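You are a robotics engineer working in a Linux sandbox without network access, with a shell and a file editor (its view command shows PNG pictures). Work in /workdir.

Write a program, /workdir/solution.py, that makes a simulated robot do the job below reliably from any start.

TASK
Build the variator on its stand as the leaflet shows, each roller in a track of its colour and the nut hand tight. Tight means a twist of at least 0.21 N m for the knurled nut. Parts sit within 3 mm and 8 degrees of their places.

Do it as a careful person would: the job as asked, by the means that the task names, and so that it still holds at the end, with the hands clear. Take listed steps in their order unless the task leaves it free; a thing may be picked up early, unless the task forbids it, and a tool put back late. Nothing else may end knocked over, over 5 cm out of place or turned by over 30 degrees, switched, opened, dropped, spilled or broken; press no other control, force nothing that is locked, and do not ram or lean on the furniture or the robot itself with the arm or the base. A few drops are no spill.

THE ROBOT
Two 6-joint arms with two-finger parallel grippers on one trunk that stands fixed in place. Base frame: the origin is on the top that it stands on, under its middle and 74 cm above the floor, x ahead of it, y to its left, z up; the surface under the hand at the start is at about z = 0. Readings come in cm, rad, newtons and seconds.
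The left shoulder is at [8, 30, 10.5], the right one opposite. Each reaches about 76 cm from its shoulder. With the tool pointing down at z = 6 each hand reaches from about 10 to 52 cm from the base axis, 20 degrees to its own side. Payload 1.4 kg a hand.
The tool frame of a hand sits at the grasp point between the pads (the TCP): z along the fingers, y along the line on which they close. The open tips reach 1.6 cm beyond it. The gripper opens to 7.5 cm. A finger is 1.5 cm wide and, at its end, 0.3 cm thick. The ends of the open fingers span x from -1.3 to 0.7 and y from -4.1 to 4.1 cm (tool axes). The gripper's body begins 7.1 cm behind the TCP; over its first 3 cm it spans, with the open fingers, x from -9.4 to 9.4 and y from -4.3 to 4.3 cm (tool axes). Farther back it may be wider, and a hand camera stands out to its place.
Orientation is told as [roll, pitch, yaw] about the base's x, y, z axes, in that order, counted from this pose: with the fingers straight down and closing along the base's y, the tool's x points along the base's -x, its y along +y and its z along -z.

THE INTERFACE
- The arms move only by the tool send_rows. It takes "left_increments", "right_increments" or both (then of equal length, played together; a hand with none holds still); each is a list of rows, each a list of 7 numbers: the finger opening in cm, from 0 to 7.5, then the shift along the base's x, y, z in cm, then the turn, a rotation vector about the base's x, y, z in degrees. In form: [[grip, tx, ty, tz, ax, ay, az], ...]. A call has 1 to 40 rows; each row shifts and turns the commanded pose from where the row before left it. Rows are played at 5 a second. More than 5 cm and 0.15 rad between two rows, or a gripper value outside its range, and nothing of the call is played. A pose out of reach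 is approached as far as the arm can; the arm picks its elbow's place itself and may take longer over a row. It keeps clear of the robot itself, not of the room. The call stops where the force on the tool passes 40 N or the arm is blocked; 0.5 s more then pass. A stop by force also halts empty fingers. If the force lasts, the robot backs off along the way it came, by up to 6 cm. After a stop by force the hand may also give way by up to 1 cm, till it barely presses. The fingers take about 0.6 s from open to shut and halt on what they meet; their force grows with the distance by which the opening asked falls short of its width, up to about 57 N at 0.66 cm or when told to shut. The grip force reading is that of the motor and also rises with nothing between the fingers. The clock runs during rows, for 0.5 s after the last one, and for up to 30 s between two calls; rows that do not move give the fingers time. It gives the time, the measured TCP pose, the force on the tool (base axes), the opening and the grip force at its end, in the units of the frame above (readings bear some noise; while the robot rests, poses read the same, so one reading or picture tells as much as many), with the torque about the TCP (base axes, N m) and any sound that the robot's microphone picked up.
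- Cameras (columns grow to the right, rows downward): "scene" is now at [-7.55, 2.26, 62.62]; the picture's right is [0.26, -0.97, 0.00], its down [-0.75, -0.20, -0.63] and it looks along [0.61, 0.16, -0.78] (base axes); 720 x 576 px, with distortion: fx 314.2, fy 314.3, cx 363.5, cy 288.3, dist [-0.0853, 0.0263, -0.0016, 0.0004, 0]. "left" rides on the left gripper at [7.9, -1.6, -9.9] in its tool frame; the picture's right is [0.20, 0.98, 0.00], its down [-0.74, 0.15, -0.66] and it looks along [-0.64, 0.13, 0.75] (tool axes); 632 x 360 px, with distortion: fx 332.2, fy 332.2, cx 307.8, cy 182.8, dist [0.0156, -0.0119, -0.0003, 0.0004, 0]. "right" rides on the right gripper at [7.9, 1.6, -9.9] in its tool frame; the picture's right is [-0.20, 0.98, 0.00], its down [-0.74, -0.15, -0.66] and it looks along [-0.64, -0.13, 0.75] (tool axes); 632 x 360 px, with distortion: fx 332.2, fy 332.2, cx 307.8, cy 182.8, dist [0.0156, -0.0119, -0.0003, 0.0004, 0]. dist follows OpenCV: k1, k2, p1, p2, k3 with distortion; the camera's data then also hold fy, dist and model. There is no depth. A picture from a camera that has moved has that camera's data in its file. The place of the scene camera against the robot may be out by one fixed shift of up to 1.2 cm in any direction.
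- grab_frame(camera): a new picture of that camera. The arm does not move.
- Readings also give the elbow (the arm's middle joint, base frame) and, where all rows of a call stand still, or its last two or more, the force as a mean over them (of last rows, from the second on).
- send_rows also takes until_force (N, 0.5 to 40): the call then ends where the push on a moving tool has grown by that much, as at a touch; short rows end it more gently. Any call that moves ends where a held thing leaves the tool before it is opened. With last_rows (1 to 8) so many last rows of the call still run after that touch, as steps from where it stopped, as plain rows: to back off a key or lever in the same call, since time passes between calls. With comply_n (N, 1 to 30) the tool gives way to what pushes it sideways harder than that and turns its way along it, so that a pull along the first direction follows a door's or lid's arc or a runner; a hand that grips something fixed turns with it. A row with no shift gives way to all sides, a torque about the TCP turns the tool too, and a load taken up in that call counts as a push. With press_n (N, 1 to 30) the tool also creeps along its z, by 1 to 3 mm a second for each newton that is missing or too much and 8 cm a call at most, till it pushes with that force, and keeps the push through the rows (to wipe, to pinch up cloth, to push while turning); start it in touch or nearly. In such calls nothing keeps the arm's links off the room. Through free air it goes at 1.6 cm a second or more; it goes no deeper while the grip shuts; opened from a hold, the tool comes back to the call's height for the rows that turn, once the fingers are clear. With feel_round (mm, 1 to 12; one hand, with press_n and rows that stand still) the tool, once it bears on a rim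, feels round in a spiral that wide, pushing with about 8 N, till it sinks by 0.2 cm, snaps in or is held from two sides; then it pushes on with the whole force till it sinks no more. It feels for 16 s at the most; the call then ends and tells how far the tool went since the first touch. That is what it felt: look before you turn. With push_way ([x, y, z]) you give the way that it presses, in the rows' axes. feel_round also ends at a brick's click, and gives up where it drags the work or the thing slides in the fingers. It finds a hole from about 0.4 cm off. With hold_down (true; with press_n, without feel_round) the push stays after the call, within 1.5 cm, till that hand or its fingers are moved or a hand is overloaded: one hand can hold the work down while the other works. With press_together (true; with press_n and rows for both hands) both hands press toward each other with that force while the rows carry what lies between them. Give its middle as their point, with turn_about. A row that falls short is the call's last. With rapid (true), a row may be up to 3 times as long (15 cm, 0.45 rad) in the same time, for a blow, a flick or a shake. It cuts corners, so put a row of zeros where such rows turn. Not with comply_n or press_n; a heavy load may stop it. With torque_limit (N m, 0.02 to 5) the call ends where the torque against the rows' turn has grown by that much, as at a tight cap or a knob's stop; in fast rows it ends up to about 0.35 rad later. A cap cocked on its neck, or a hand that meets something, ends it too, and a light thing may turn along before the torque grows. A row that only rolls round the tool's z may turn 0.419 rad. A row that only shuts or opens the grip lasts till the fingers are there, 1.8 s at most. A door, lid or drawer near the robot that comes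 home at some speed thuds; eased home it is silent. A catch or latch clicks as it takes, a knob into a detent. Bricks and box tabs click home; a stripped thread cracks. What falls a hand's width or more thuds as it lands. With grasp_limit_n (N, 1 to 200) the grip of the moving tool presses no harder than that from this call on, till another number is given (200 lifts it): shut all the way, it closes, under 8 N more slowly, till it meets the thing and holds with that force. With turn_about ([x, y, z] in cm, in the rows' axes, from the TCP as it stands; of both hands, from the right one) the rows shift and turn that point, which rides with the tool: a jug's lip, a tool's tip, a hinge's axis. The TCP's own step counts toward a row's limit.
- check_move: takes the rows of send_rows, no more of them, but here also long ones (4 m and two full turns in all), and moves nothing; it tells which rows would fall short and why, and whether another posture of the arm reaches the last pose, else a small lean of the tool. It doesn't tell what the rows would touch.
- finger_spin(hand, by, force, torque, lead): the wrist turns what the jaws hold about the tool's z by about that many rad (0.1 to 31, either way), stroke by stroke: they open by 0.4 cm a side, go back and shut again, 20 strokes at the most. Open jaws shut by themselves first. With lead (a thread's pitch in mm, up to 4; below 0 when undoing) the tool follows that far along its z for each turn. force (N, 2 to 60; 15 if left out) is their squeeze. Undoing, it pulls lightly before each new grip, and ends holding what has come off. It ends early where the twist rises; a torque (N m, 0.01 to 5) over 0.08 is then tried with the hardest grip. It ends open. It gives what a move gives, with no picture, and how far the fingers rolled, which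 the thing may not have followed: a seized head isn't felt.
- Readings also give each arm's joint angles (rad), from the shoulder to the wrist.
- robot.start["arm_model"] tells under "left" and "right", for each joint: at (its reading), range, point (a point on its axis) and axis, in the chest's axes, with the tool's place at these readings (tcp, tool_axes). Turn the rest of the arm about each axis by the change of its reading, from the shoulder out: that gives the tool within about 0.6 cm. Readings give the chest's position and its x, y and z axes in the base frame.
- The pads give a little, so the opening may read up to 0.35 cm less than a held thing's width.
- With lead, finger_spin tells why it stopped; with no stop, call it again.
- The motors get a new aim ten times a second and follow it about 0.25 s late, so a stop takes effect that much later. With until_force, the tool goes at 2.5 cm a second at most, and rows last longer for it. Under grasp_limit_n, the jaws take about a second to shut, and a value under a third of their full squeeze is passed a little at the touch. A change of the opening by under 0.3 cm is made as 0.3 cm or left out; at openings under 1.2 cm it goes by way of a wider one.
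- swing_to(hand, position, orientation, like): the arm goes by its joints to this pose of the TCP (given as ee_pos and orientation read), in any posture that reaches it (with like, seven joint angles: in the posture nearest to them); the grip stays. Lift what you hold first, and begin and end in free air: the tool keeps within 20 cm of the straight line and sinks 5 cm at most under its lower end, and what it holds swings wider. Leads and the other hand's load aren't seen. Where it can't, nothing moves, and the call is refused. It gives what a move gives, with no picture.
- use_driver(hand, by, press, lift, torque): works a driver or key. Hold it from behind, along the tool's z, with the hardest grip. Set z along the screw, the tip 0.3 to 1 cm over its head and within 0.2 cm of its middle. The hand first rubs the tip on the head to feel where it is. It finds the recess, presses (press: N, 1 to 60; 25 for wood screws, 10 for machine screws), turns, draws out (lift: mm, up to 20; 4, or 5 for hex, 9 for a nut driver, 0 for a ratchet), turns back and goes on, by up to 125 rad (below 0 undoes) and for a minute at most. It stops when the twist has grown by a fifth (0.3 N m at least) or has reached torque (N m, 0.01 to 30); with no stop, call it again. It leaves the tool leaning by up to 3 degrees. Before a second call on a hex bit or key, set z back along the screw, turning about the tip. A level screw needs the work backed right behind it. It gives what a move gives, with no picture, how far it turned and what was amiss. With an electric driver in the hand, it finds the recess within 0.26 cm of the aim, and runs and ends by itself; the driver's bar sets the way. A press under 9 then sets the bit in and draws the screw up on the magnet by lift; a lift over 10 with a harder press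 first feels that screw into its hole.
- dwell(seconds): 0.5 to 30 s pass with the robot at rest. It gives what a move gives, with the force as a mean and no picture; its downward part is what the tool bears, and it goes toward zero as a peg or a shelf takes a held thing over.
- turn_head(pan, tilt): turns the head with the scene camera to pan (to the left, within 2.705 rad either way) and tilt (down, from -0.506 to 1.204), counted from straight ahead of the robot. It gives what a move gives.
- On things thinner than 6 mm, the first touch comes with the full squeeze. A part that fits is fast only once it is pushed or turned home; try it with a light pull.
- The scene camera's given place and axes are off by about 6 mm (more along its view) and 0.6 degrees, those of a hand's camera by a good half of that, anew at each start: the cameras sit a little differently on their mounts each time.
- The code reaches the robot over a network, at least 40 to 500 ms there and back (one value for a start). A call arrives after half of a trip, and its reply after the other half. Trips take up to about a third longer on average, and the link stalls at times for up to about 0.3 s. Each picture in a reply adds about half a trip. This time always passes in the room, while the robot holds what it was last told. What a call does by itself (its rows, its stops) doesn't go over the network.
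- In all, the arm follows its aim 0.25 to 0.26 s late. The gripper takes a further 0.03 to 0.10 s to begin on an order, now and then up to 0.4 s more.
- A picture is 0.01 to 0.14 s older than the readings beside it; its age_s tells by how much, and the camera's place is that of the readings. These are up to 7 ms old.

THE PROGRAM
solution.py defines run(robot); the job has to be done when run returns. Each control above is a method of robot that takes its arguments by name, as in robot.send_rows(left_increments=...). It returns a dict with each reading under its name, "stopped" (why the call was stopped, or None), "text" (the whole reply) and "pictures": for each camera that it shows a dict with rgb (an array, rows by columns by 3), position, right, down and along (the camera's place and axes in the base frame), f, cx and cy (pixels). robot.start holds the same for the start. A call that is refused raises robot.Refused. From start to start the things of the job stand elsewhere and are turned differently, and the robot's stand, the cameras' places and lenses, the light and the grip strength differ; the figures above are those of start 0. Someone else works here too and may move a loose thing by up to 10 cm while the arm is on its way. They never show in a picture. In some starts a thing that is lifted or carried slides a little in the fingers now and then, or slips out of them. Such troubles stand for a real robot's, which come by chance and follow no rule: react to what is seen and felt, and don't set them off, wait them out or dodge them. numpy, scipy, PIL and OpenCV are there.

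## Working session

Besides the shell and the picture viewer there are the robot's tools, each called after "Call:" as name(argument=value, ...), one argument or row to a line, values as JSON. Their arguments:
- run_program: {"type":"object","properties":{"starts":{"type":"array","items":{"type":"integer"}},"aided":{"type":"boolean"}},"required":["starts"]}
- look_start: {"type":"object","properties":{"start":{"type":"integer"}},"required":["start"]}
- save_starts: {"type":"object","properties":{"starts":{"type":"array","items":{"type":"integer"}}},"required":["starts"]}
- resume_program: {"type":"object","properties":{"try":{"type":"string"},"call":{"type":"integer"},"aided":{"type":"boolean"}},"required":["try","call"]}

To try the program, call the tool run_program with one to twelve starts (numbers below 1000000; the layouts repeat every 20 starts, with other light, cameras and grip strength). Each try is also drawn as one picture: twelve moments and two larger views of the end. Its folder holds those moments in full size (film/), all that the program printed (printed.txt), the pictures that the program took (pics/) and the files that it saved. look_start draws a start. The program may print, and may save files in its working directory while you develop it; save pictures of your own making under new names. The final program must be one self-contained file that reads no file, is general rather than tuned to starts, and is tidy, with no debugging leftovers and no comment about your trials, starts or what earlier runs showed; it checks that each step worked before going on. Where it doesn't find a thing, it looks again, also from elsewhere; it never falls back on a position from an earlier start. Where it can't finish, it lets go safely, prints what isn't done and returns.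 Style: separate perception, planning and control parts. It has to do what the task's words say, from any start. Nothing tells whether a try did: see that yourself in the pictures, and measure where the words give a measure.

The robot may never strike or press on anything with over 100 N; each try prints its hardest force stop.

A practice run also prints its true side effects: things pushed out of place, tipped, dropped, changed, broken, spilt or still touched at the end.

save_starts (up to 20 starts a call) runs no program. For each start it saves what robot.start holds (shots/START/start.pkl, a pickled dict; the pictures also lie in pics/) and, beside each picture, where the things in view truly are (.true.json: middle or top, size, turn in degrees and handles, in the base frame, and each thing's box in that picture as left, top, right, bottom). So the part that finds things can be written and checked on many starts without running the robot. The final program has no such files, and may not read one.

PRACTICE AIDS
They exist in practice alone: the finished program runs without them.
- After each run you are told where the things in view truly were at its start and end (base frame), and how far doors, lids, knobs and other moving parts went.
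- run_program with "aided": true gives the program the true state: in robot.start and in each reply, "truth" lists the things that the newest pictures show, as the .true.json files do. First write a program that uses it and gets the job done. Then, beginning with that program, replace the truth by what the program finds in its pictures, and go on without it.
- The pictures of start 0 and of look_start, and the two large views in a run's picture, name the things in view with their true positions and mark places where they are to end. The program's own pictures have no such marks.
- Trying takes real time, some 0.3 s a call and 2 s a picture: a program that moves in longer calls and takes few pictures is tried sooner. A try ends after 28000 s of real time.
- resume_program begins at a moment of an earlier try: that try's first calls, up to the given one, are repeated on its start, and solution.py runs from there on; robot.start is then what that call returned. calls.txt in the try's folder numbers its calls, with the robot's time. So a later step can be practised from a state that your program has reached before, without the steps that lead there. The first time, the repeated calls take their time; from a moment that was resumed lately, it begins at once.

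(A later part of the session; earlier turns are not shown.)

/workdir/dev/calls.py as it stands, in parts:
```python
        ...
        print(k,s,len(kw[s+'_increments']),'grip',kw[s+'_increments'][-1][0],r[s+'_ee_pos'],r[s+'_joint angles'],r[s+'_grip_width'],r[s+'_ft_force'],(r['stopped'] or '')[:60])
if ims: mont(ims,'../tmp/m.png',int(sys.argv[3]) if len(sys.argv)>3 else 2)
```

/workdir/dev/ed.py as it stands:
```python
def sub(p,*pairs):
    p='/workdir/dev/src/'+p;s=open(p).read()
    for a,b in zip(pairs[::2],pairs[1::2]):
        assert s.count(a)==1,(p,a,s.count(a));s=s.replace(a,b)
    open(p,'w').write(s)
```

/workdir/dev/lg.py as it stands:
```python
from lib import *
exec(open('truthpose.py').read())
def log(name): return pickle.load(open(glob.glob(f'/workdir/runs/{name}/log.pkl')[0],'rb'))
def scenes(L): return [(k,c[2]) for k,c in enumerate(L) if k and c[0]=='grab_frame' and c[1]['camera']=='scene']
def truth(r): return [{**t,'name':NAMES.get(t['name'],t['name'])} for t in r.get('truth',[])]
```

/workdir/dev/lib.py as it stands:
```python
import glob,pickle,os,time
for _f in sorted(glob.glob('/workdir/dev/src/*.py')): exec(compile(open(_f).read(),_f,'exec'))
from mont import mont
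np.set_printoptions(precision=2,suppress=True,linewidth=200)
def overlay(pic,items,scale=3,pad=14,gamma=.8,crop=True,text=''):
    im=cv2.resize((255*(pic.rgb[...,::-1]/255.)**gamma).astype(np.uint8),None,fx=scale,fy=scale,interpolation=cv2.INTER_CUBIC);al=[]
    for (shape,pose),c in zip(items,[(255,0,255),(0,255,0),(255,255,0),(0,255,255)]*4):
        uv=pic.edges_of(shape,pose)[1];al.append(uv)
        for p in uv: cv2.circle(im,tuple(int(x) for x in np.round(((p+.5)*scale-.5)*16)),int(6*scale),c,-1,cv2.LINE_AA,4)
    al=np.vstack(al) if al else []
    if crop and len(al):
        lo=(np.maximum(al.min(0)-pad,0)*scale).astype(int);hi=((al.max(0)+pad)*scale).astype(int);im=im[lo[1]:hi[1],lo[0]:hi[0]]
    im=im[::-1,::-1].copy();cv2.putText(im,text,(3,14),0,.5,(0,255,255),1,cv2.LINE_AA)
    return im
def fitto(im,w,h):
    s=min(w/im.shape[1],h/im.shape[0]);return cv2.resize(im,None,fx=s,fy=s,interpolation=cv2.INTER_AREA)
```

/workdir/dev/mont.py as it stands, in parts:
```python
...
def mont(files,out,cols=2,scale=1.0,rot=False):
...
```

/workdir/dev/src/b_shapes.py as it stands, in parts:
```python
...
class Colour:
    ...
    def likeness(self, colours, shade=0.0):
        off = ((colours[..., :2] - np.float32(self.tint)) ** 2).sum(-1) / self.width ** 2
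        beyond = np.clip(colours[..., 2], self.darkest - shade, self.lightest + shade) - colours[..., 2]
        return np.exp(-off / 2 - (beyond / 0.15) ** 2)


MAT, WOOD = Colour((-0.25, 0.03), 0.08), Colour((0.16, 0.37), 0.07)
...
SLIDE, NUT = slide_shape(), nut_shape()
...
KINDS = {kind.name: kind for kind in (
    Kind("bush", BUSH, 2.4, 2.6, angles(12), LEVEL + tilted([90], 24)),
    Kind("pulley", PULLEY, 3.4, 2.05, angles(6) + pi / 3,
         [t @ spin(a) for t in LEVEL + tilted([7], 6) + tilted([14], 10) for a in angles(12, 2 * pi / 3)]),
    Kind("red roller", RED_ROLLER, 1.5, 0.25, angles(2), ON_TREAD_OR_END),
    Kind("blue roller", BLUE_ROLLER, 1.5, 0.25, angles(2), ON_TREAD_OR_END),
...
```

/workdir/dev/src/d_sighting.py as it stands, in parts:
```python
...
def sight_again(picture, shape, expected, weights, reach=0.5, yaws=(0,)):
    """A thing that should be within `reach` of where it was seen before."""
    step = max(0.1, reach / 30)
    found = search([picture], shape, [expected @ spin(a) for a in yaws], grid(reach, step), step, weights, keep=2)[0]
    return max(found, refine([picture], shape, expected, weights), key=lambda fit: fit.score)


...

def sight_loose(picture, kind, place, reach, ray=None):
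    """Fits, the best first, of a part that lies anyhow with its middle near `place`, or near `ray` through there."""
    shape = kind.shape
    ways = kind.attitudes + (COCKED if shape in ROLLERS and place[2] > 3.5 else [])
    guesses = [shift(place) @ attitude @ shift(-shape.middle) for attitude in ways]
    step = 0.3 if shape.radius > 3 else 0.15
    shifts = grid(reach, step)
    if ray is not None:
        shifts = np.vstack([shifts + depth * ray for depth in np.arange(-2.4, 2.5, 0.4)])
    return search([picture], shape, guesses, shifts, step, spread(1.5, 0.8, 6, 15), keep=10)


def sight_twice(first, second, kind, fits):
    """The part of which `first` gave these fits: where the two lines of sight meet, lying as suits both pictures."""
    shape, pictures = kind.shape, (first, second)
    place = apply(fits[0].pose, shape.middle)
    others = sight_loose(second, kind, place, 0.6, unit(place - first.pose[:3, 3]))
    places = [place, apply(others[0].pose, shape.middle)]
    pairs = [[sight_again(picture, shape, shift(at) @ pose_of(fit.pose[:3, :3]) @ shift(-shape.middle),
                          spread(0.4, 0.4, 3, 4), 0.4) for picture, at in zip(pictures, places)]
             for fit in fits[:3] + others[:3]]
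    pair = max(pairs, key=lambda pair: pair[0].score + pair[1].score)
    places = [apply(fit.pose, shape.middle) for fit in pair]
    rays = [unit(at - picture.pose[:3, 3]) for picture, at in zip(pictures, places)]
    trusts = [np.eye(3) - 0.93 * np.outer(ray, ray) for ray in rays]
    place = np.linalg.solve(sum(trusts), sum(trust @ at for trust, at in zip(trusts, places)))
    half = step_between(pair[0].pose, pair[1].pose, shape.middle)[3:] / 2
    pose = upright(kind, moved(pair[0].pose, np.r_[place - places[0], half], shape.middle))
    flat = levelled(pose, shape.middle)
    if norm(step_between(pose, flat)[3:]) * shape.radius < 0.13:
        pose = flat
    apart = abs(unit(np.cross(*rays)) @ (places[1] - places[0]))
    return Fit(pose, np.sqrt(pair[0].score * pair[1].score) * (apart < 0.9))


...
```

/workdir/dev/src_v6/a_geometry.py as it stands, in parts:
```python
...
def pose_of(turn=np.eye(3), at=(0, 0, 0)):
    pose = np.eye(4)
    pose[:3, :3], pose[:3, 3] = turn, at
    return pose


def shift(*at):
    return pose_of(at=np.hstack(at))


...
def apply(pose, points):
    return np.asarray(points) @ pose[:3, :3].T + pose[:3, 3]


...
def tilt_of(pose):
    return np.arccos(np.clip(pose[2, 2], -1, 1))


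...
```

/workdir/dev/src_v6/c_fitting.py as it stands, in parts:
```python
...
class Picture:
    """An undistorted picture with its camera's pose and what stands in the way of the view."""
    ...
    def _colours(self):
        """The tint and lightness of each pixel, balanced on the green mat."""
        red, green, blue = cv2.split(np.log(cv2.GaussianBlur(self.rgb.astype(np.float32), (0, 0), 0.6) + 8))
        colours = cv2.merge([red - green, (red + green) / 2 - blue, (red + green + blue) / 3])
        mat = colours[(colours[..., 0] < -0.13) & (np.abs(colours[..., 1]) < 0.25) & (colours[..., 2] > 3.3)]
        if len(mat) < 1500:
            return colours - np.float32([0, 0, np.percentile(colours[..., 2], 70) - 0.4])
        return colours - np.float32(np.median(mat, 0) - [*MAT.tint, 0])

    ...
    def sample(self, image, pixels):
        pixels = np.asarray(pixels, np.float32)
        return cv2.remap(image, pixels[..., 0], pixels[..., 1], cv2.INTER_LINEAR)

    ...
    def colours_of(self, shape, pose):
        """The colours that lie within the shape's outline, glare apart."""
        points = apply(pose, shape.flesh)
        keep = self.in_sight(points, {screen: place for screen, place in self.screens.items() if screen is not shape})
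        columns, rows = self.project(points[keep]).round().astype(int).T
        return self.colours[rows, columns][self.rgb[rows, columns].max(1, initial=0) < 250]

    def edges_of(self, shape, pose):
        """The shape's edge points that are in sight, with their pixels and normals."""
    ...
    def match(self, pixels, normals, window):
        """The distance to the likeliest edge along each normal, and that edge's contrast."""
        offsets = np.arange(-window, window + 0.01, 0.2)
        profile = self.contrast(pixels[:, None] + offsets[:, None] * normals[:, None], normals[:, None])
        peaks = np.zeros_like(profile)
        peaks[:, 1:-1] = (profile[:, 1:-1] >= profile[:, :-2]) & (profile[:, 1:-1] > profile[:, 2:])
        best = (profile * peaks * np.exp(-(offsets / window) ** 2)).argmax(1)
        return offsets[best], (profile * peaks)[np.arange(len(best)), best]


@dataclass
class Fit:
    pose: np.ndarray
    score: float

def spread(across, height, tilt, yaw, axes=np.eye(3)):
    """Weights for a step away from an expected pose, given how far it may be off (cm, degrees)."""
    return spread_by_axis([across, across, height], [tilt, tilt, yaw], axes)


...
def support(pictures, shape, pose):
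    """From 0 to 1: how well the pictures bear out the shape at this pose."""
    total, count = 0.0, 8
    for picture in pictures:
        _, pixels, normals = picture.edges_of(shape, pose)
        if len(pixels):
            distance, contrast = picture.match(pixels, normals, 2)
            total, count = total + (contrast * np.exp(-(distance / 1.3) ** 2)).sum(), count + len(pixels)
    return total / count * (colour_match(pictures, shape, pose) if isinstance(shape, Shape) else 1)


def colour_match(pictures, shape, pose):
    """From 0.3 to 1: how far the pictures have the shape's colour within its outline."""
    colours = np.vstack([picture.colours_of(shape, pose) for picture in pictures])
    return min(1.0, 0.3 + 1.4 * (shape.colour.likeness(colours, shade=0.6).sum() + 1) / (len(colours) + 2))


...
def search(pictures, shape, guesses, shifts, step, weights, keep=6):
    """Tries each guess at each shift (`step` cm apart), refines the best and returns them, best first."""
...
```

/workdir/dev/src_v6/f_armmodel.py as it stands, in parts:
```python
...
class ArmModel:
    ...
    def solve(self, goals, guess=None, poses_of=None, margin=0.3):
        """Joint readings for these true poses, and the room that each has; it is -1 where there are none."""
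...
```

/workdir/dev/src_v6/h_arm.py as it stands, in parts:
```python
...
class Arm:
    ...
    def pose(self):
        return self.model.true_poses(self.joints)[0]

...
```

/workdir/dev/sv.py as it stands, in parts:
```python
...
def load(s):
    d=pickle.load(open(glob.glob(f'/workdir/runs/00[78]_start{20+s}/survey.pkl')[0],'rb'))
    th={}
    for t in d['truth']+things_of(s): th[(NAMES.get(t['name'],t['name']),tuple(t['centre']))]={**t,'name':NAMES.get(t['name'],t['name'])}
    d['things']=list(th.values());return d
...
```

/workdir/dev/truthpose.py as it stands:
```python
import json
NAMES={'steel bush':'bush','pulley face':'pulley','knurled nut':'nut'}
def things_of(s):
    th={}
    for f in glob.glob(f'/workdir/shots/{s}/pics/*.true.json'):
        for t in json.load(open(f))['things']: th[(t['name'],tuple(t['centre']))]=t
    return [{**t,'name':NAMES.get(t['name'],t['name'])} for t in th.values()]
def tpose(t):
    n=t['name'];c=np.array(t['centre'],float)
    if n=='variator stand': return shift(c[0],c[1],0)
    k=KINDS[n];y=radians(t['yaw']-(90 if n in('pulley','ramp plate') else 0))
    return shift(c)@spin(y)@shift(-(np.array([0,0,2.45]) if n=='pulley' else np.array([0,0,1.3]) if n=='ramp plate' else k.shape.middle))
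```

```bash
cd /workdir/dev; cat > w21.py <<'E'
from lg import *
import sys,random,copy
from multiprocessing import Pool
cv2.setNumThreads(1)
note=lambda *a,**k:None
D=pickle.load(open('../tmp/slides.pkl','rb'));kind=KINDS['slide piece']
for d in D: d['dist']=min([norm(np.array(t['centre'])-d['pos']) for t in d['truth']],default=99)
random.seed(1)
T=[d for d in D if d['dist']<2.3 and d['pos'][2]<4];F=[d for d in D if d['dist']>=2.3 and d['pos'][2]<4 and d['score']>.44]
odd=[d for d in T if d['score']<.55 or any(t['tilt']>10 and norm(np.array(t['centre'])-d['pos'])<2.3 for t in d['truth'])]
rest=[d for d in T if not any(d is o for o in odd)]
S=random.sample(odd,min(30,len(odd)))+random.sample(rest,16)+random.sample(F,min(34,len(F)))
def wiped(rgb,n,masked):
    closed=cv2.morphologyEx(rgb,cv2.MORPH_CLOSE,cv2.getStructuringElement(cv2.MORPH_ELLIPSE,(n,n)))
    if not masked: return closed
    ink=np.log((closed.mean(2)+20)/(rgb.mean(2)+20))
    m=np.clip((cv2.GaussianBlur(np.float32(ink),(0,0),5)-0.04)/0.04,0,1)[...,None]
    return np.uint8(closed*m+rgb*(1-m))
V={'base':None,'c5':(5,0),'c7':(7,0),'m7':(7,1)}
def one(i):
    d=S[i];r={}
    for v,a in V.items():
        data=dict(d['data'])
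        if a: data['rgb']=wiped(np.ascontiguousarray(data['rgb']),*a)
        p=Picture(data)
        f=sight_loose(p,kind,d['pos'],3.0)[0];r[v]=f
    return r
if __name__=='__main__':
    print(len(T),len(odd),len(F));t=time.time()
    with Pool(2) as P: R=P.map(one,range(len(S)))
    pickle.dump([{v:(f.pose,f.score) for v,f in r.items()} for r in R],open('../tmp/sl_res.pkl','wb'));print(time.time()-t)
    for v in V:
        for nm,sel in (('T',lambda d:d['dist']<2.3),('F',lambda d:d['dist']>=2.3)):
            print(v,nm,np.percentile([r[v].score for d,r in zip(S,R) if sel(d)],[0,5,10,25,50,75,90,95,100]).round(2))
E
OMP_NUM_THREADS=1 OPENBLAS_NUM_THREADS=1 timeout 570 python w21.py
```

```text
253 41 63
177.81848764419556
base T [0.41 0.5  0.53 0.55 0.6  0.62 0.63 0.64 0.67]
base F [0.15 0.17 0.24 0.5  0.57 0.6  0.63 0.64 0.65]
c5 T [0.46 0.48 0.49 0.52 0.56 0.59 0.6  0.61 0.67]
c5 F [0.1  0.16 0.19 0.48 0.51 0.55 0.56 0.58 0.6 ]
c7 T [0.43 0.46 0.47 0.5  0.54 0.56 0.59 0.6  0.67]
c7 F [0.1  0.14 0.18 0.45 0.5  0.54 0.56 0.58 0.6 ]
m7 T [0.36 0.45 0.47 0.51 0.55 0.58 0.6  0.61 0.67]
m7 F [0.11 0.14 0.18 0.47 0.5  0.55 0.56 0.57 0.59]
```

```bash
cd /workdir/dev; cat > w22.py <<'E'
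exec(open('w21.py').read().split("if __name__")[0])
R=pickle.load(open('../tmp/sl_res.pkl','rb'));v=sys.argv[1];ims=[]
idx=sorted([i for i,d in enumerate(S) if d['dist']>=2.3],key=lambda i:-R[i][v][1])[:20]
for i in idx:
    d=S[i];data=dict(d['data'])
    if V[v]: data['rgb']=wiped(np.ascontiguousarray(data['rgb']),*V[v])
    p=Picture(data);pose,s=R[i][v]
    ims.append(fitto(overlay(p,[(SLIDE,pose)],scale=4,pad=18,text='%d %s %.2f t%d'%(i,d['name'][2:].replace('_start','/'),s,np.degrees(tilt_of(pose)))),250,230))
mont(ims,'../tmp/m.png',5)
E
python w22.py c7
```

```text
(no output)
```

View /workdir/tmp/m.png

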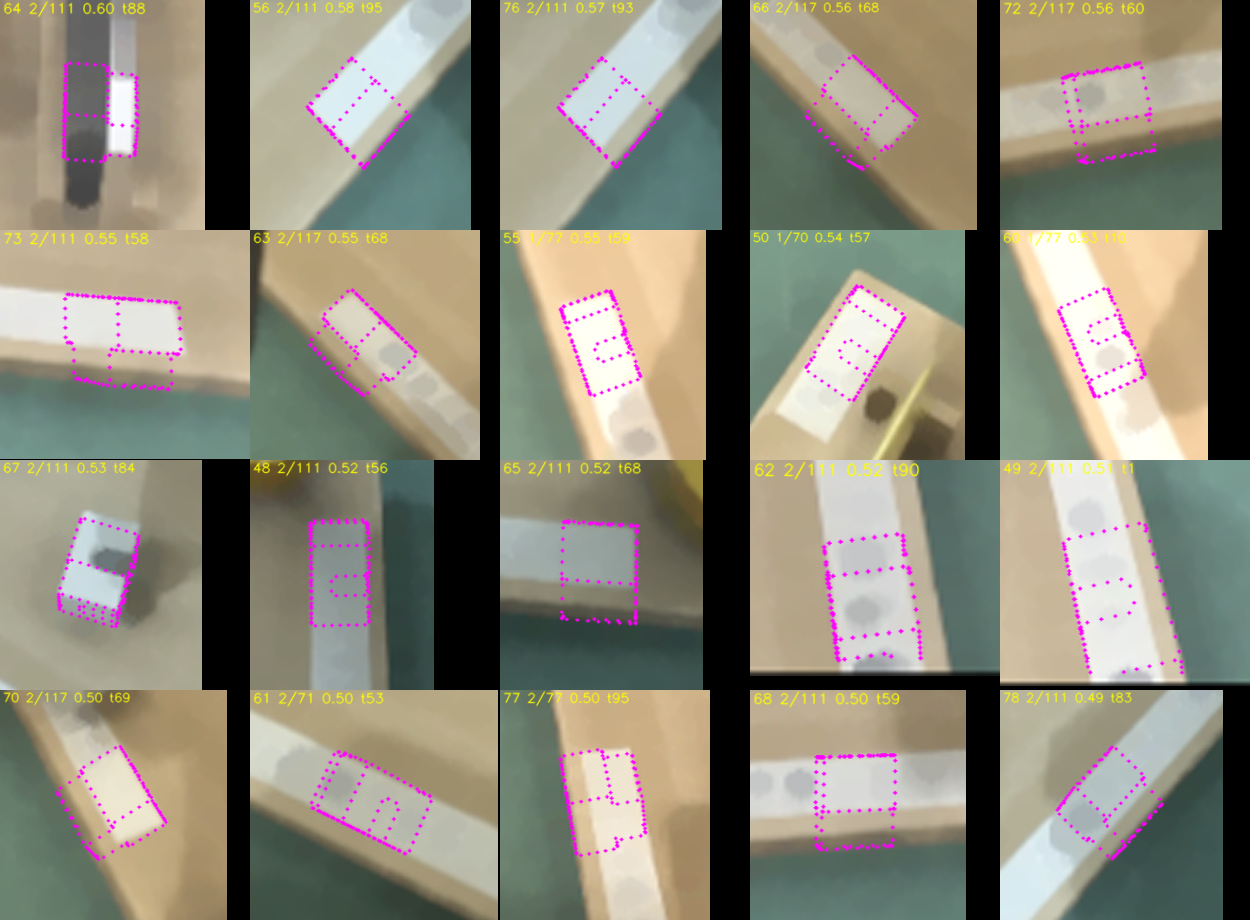

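```bash
cd /workdir/dev; cat > w23.py <<'E'
exec(open('w21.py').read().split("V={")[0])
def feats(p,pose):
    _,px,n=p.edges_of(SLIDE,pose)
    if len(px)<5: return np.zeros(6)
    dist,c=p.match(px,n,2);v=c*np.exp(-(dist/1.3)**2)
    d=px[:,None]-px[None]
    across=np.abs((d*n[:,None]).sum(-1));al=norm(d,axis=2)
    dens=(np.exp(-(al/4)**2)*np.exp(-(across/2.5)**2)*(n@n.T)**2).sum(1)
    w=1/dens;w/=w.mean()
    col=p.colours_of(SLIDE,pose)
    fr=SLIDE.colour.likeness(col,shade=.6).mean() if len(col) else 1
    M=(n.T*w)@n;Mv=(n.T*(w*v))@n
    ev=np.linalg.eigvals(np.linalg.solve(M+np.eye(2)*2,Mv)).real.min()
    return np.array([v.sum()/(len(v)+8),(w*v).sum()/(len(v)+8),ev,fr,(w*(v>.3)).sum()/len(v),len(col)])
def one(i):
    d=S[i];p=Picture(d['data'])
    return [(f.pose,f.score,feats(p,f.pose)) for f in sight_loose(p,kind,d['pos'],3.0)]
if __name__=='__main__':
    with Pool(2) as P: R=P.map(one,range(len(S)))
    pickle.dump(R,open('../tmp/sl_res2.pkl','wb'))
    for nm,sel in (('T',lambda d:d['dist']<2.3),('F',lambda d:d['dist']>=2.3)):
        X=np.array([r[0][2] for d,r in zip(S,R) if sel(d)])
        for j,w in enumerate('plain dedupe eig colour frac n'.split()): print(nm,w,np.percentile(X[:,j],[0,5,10,25,50,75,90,95,100]).round(2))
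E
OMP_NUM_THREADS=1 OPENBLAS_NUM_THREADS=1 timeout 570 python w23.py; cat > w24.py <<'E'
exec(open('w21.py').read().split("V={")[0])
R=pickle.load(open('../tmp/sl_res2.pkl','rb'));ims=[]
key=eval('lambda f:'+sys.argv[1])
best=[max(r,key=lambda x:key(x[2])) for r in R]
idx=sorted([i for i,d in enumerate(S) if d['dist']>=2.3],key=lambda i:-key(best[i][2]))[:10]+sorted([i for i,d in enumerate(S) if d['dist']<2.3],key=lambda i:key(best[i][2]))[:15]
for i in idx:
    d=S[i];p=Picture(d['data']);pose,s,f=best[i]
    ims.append(fitto(overlay(p,[(SLIDE,pose)],scale=4,pad=14,text='%d %.2f e%.2f c%.2f t%d'%(i,f[1],f[2],f[3],np.degrees(tilt_of(pose)))),240,200))
mont(ims,'../tmp/m.png',5)
E
python w24.py "f[2]*min(1,.3+f[3])"
```

```text
T plain [0.48 0.52 0.53 0.57 0.6  0.62 0.63 0.64 0.67]
T dedupe [0.42 0.46 0.51 0.56 0.59 0.62 0.64 0.64 0.69]
T eig [0.18 0.3  0.49 0.53 0.58 0.61 0.62 0.63 0.69]
T colour [0.28 0.7  0.75 0.85 0.94 0.96 0.97 0.98 0.99]
T frac [0.66 0.69 0.74 0.83 0.86 0.89 0.91 0.92 0.98]
T n [36.   47.75 62.5  78.75 81.   81.   81.   81.   81.  ]
F plain [0.43 0.44 0.47 0.51 0.57 0.6  0.63 0.64 0.65]
F dedupe [0.25 0.33 0.35 0.39 0.46 0.49 0.51 0.52 0.54]
F eig [0.1  0.15 0.16 0.22 0.28 0.33 0.38 0.41 0.48]
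F colour [0.01 0.02 0.1  0.62 0.75 0.8  0.93 0.94 0.97]
F frac [0.3  0.45 0.48 0.59 0.66 0.71 0.74 0.75 0.82]
F n [42.  58.4 72.3 81.  81.  81.  81.  81.  81. ]
```

View /workdir/tmp/m.png

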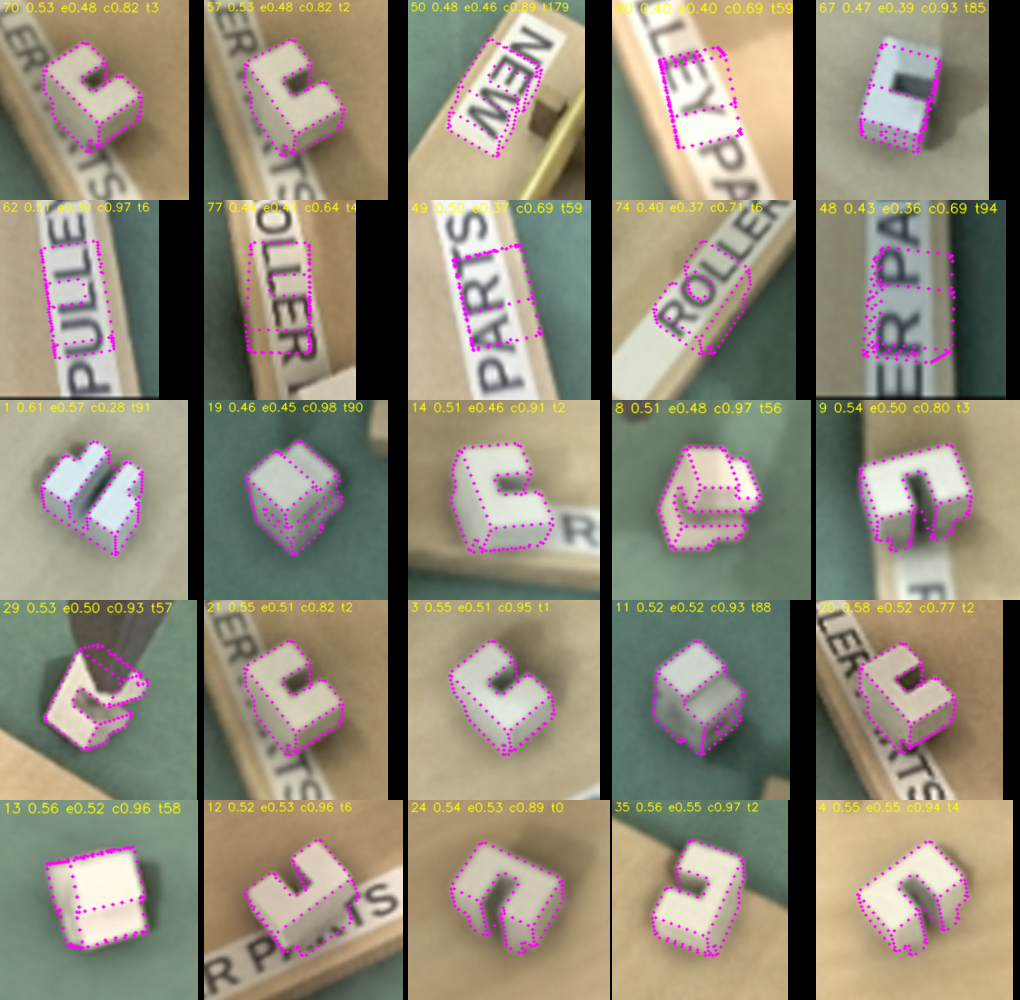

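```bash
cd /workdir/dev; cat > w25.py <<'E'
from lg import *
import sys
def raw(p):
    red, green, blue = cv2.split(np.log(cv2.GaussianBlur(p.rgb.astype(np.float32), (0, 0), 0.6) + 8))
    return cv2.merge([red - green, (red + green) / 2 - blue, (red + green + blue) / 3])
L=log('022_start111');ims=[]
for k in (427,431,576,578,580,640):
    p=Picture(L[k][2]['pictures'][L[k][1]['camera']]);c=raw(p)
    m=(c[...,0]<-.13)&(np.abs(c[...,1])<.25)&(c[...,2]>3.3)
    g=(c[...,0]<-.13)&(c[...,2]>3.3)
    fing=c[330:350,60:560].reshape(-1,3)
    print(k,m.sum(),np.median(c[m],0) if m.any() else None,g.sum(),np.median(c[g],0) if g.any() else None,'offset',(c-p.colours)[0,0],'mean',np.log(p.rgb.reshape(-1,3).mean(0)))
    im=p.rgb[...,::-1].copy();im[m]=(255,0,255);ims.append(fitto(im[::-1,::-1].copy(),420,240))
mont(ims,'../tmp/m.png',3)
E
python w25.py; grep -h -E "hover|confirm" ../runs/022*/notes.txt ../runs/021*/notes.txt | grep -oE "col [0-9.]+" | awk '{c[int($2*10)]++} END{for(k in c) print k/10,c[k]}' | sort
```

```text
427 112595 [-0.35 -0.16  4.43] 112752 [-0.35 -0.16  4.44] offset [-0.1  -0.19  4.43] mean [4.6  4.72 4.66]
431 133816 [-0.38 -0.17  4.42] 134328 [-0.38 -0.17  4.42] offset [-0.13 -0.2   4.42] mean [4.4  4.57 4.49]
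576 122744 [-0.33 -0.16  4.25] 125308 [-0.29 -0.16  4.25] offset [-0.08 -0.19  4.25] mean [4.36 4.5  4.44]
578 104736 [-0.36 -0.16  4.47] 107944 [-0.35 -0.16  4.47] offset [-0.11 -0.19  4.47] mean [4.59 4.69 4.61]
580 92876 [-0.18 -0.17  4.23] 92891 [-0.18 -0.17  4.23] offset [ 0.07 -0.2   4.23] mean [4.5  4.58 4.48]
640 93906 [-0.18 -0.17  4.21] 93939 [-0.18 -0.17  4.21] offset [ 0.07 -0.2   4.21] mean [4.49 4.57 4.47]
0.3 7
0.4 8
0.6 1
0.8 2
0.9 4
1 930
```

View /workdir/tmp/m.png

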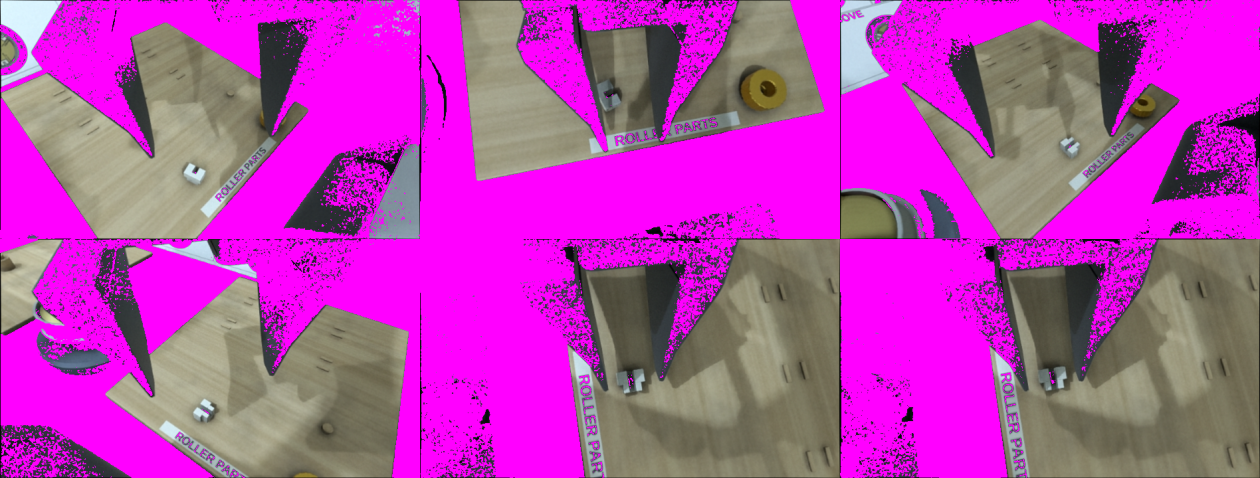

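```bash
cd /workdir/dev; cat > w26.py <<'E'
from lg import *
import sys
def raw(rgb):
    red, green, blue = cv2.split(np.log(cv2.GaussianBlur(rgb.astype(np.float32), (0, 0), 0.6) + 8))
    return cv2.merge([red - green, (red + green) / 2 - blue, (red + green + blue) / 3])[::2,::2].reshape(-1,3)
def old(c):
    m=c[(c[:,0]<-.13)&(np.abs(c[:,1])<.25)&(c[:,2]>3.3)]
    return np.median(m,0)-[*MAT.tint,0] if len(m)>375 else np.full(3,np.nan)
def new(c):
    c=c[(np.abs(c[:,1])<.3)&(c[:,2]>3.3)]
    m=c[c[:,0]<min(np.percentile(c[:,0],4)+.12,-.1)]
    return np.median(m,0)-[*MAT.tint,0] if len(m)>375 else np.full(3,np.nan)
for d in sorted(glob.glob('../runs/02[12]*')):
    L=log(os.path.basename(d))
    for cam in ('left','right','scene'):
        P=[raw(c[2]['pictures'][cam]['rgb']) for c in L[1:] if c[0]=='grab_frame' and c[1]['camera']==cam]
        o=np.array([old(c) for c in P]);n=np.array([new(c) for c in P])
        f=lambda o:(np.nanmedian(o,0),np.nanmax(np.abs(o-np.nanmedian(o,0)),0),int(np.isnan(o[:,0]).sum()))
        a,b=f(o),f(n)
        if a[1][:2].max()>.06 or b[1][:2].max()>.06 or a[2] or abs(a[0]-b[0]).max()>.03: print(d[9:].replace('_start','/'),cam[0],*a,'|',*b,'| 1st',new(raw(L[0]['pictures'][cam]['rgb']))[:2])
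E
python w26.py 2>&1 | sed -E 's/ +/ /g' | head -50
```

```text
22/111 r [-0.11 -0.19 4.43] [0.2 0.03 0.31] 0 | [-0.14 -0.19 4.55] [0.02 0.03 0.36] 0 | 1st [-0.15 -0.19]
```

```bash
cd /workdir/dev; cat > /tmp/e.py <<'E'
from ed import sub
sub('c_fitting.py',
'''        mat = colours[(colours[..., 0] < -0.13) & (np.abs(colours[..., 1]) < 0.25) & (colours[..., 2] > 3.3)]
        if len(mat) < 1500:
''','''        mat = colours[(colours[..., 0] < -0.1) & (np.abs(colours[..., 1]) < 0.3) & (colours[..., 2] > 3.3)]
        mat = mat[mat[:, 0] < np.percentile(colours[..., 0], 2) + 0.13]
        if len(mat) < 1500:
''',
'''        return offsets[best], (profile * peaks)[np.arange(len(best)), best]
''','''        return offsets[best], (profile * peaks)[np.arange(len(best)), best]

    def evidence(self, pixels, normals):
        """From 0 to 1: how well each edge point is borne out."""
        distance, contrast = self.match(pixels, normals, 2)
        return contrast * np.exp(-(distance / 1.3) ** 2)
''',
'''            distance, contrast = picture.match(pixels, normals, 2)
            total, count = total + (contrast * np.exp(-(distance / 1.3) ** 2)).sum(), count + len(pixels)
''','''            total, count = total + picture.evidence(pixels, normals).sum(), count + len(pixels)
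''',
'''def colour_match(''','''def weakest_support(picture, shape, pose):
    """The support in the direction in which it is least, with edges that fall together counted once."""
    _, pixels, normals = picture.edges_of(shape, pose)
    if len(pixels) < 8:
        return 0.0
    apart = pixels[:, None] - pixels
    across = (apart * normals[:, None]).sum(-1)
    weights = 1 / (np.exp(-(norm(apart, axis=2) / 4) ** 2 - (across / 2.5) ** 2) * (normals @ normals.T) ** 2).sum(1)
    weighted = normals.T * weights / weights.mean()
    shares = np.linalg.solve(weighted @ normals + 2 * np.eye(2), weighted * picture.evidence(pixels, normals) @ normals)
    return np.linalg.eigvals(shares).real.min() * colour_match([picture], shape, pose)


def colour_match(''')
sub('d_sighting.py',
'''def sight_loose(''','''def judged(picture, shape, fit):
    """A slide's straight edges would fit the borders of any label, so it is judged more strictly."""
    return Fit(fit.pose, weakest_support(picture, shape, fit.pose)) if shape is SLIDE else fit


def sight_loose(''',
'''    return search([picture], shape, guesses, shifts, step, spread(1.5, 0.8, 6, 15), keep=10)
''','''    fits = search([picture], shape, guesses, shifts, step, spread(1.5, 0.8, 6, 15), keep=24 if shape is SLIDE else 10)
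    return sorted((judged(picture, shape, fit) for fit in fits), key=lambda fit: -fit.score)
''',
'''    pairs = [[sight_again(picture, shape, shift(at) @ pose_of(fit.pose[:3, :3]) @ shift(-shape.middle),
                          spread(0.4, 0.4, 3, 4), 0.4) for picture, at in zip(pictures, places)]
             for fit in fits[:3] + others[:3]]
''','''    turns = [pose_of(fit.pose[:3, :3]) @ shift(-shape.middle) for fit in fits[:3] + others[:3]]
    pairs = [[judged(picture, shape, sight_again(picture, shape, shift(at) @ turned, spread(0.4, 0.4, 3, 4), 0.4))
              for picture, at in zip(pictures, places)] for turned in turns]
''')
E
PYTHONPATH=. python /tmp/e.py; cat > w27.py <<'E'
from lg import *
def rawc(rgb):
    red, green, blue = cv2.split(np.log(cv2.GaussianBlur(rgb.astype(np.float32), (0, 0), 0.6) + 8))
    return cv2.merge([red - green, (red + green) / 2 - blue, (red + green + blue) / 3])
def old(c):
    m=c[(c[...,0]<-.13)&(np.abs(c[...,1])<.25)&(c[...,2]>3.3)]
    return np.median(m,0)-[*MAT.tint,0] if len(m)>1500 else np.full(3,np.nan)
class Q: pass
worst=[]
for d in sorted(glob.glob('../runs/02[12]*')):
    L=log(os.path.basename(d))
    for k,c in enumerate(L):
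        if k and c[0]=='grab_frame' and k%2:
            q=Q();q.rgb=c[2]['pictures'][c[1]['camera']]['rgb'];r=rawc(q.rgb)
            n=(r-Picture._colours(q))[0,0];o=old(r)
            worst.append((np.abs(n-o)[:2].max(),abs(n-o)[2],d[9:],k,c[1]['camera'],o,n))
print(len(worst),np.percentile([w[0] for w in worst],[50,90,99,99.8]),np.percentile([w[1] for w in worst],[50,90,99,99.8]))
for w in sorted([w for w in worst if '111' not in w[2]],key=lambda w:-w[0]-w[1]/3)[:12]: print(*w[2:])
E
timeout 500 python w27.py
```

```text
bash:  9285 Killed                     timeout 500 python w27.py
```

```bash
cd /workdir/dev; sed -i 's/\[0,0\];o=old/[0,0].copy();o=old/' w27.py; timeout 500 python w27.py
```

```text
2208 [0.   0.   0.15 0.21] [0.   0.01 0.15 0.21]
22_start106 435 left [-0.05 -0.07  4.41] [-0.07 -0.06  4.44]
22_start106 355 left [-0.04 -0.05  4.42] [-0.05 -0.05  4.45]
22_start106 27 left [-0.06 -0.06  4.4 ] [-0.06 -0.05  4.43]
21_start75 75 right [-0.06 -0.07  4.51] [-0.07 -0.07  4.51]
21_start70 137 right [-0.06 -0.04  4.61] [-0.06 -0.04  4.63]
22_start106 439 left [-0.06 -0.06  4.5 ] [-0.07 -0.06  4.51]
22_start106 169 right [0.11 0.07 4.68] [0.11 0.07 4.66]
22_start106 77 left [-0.06 -0.07  4.44] [-0.07 -0.06  4.45]
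22_start106 167 right [0.1  0.1  4.39] [0.1  0.11 4.37]
22_start106 71 left [-0.06 -0.06  4.47] [-0.07 -0.06  4.48]
22_start106 67 left [-0.07 -0.06  4.47] [-0.07 -0.06  4.48]
22_start106 397 right [0.09 0.09 4.49] [0.09 0.09 4.47]
```

```bash
cd /workdir/dev; sed -i 's/(colours\[..., 0\] < -0.1) \& (np.abs/(colours[..., 0] < -0.05) \& (np.abs/' src/c_fitting.py; grep -n "0.05) &" src/c_fitting.py; cat > w28.py <<'E'
from lg import *
from multiprocessing import Pool
cv2.setNumThreads(1)
note=lambda *a,**k:None
D=pickle.load(open('../tmp/slides.pkl','rb'));kind=KINDS['slide piece']
for d in D: d['dist']=min([norm(np.array(t['centre'])-d['pos']) for t in d['truth']],default=99)
S=[d for i,d in enumerate(D) if d['dist']>=2.3 or d['score']<.56 or i%3==0]
def one(i):
    d=S[i];f=sight_loose(Picture(d['data']),kind,d['pos'],3.0)[0];return f.pose,f.score
if __name__=='__main__':
    t=time.time()
    with Pool(2) as P: R=P.map(one,range(len(S)))
    pickle.dump(R,open('../tmp/sl_res3.pkl','wb'));print(len(S),time.time()-t)
    G={'T':[],'Ftable':[],'Ftop':[],'Ttop':[]}
    for i,(d,(pose,s)) in enumerate(zip(S,R)):
        dist=min([norm(np.array(t['centre'])-apply(pose,SLIDE.middle)) for t in d['truth']],default=99)
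        G[('T' if d['pos'][2]<4 else 'Ttop') if dist<2.8 else 'Ftable' if d['pos'][2]<4 else 'Ftop'].append((s,i))
    for k,v in G.items(): print(k,len(v),np.percentile([x[0] for x in v],[0,5,10,25,50,75,90,95,100]).round(2))
    ims=[]
    for s,i in sorted(G['T'])[:10]+sorted(G['Ftable'])[::-1][:10]+sorted(G['Ftop'])[::-1][:5]:
        ims.append(fitto(overlay(Picture(S[i]['data']),[(SLIDE,R[i][0])],scale=4,pad=14,text='%d %.2f t%d'%(i,s,np.degrees(tilt_of(R[i][0])))),220,180))
    mont(ims,'../tmp/m.png',5)
E
OMP_NUM_THREADS=1 OPENBLAS_NUM_THREADS=1 timeout 570 python w28.py
```

```text
31:        mat = colours[(colours[..., 0] < -0.05) & (np.abs(colours[..., 1]) < 0.3) & (colours[..., 2] > 3.3)]
264 144.1041944026947
T 114 [0.41 0.46 0.5  0.53 0.59 0.62 0.66 0.67 0.75]
Ftable 95 [0.07 0.11 0.17 0.29 0.32 0.36 0.39 0.41 0.48]
Ftop 41 [0.   0.05 0.07 0.25 0.35 0.38 0.4  0.42 0.43]
Ttop 14 [0.23 0.25 0.29 0.4  0.53 0.58 0.6  0.6  0.6 ]
```

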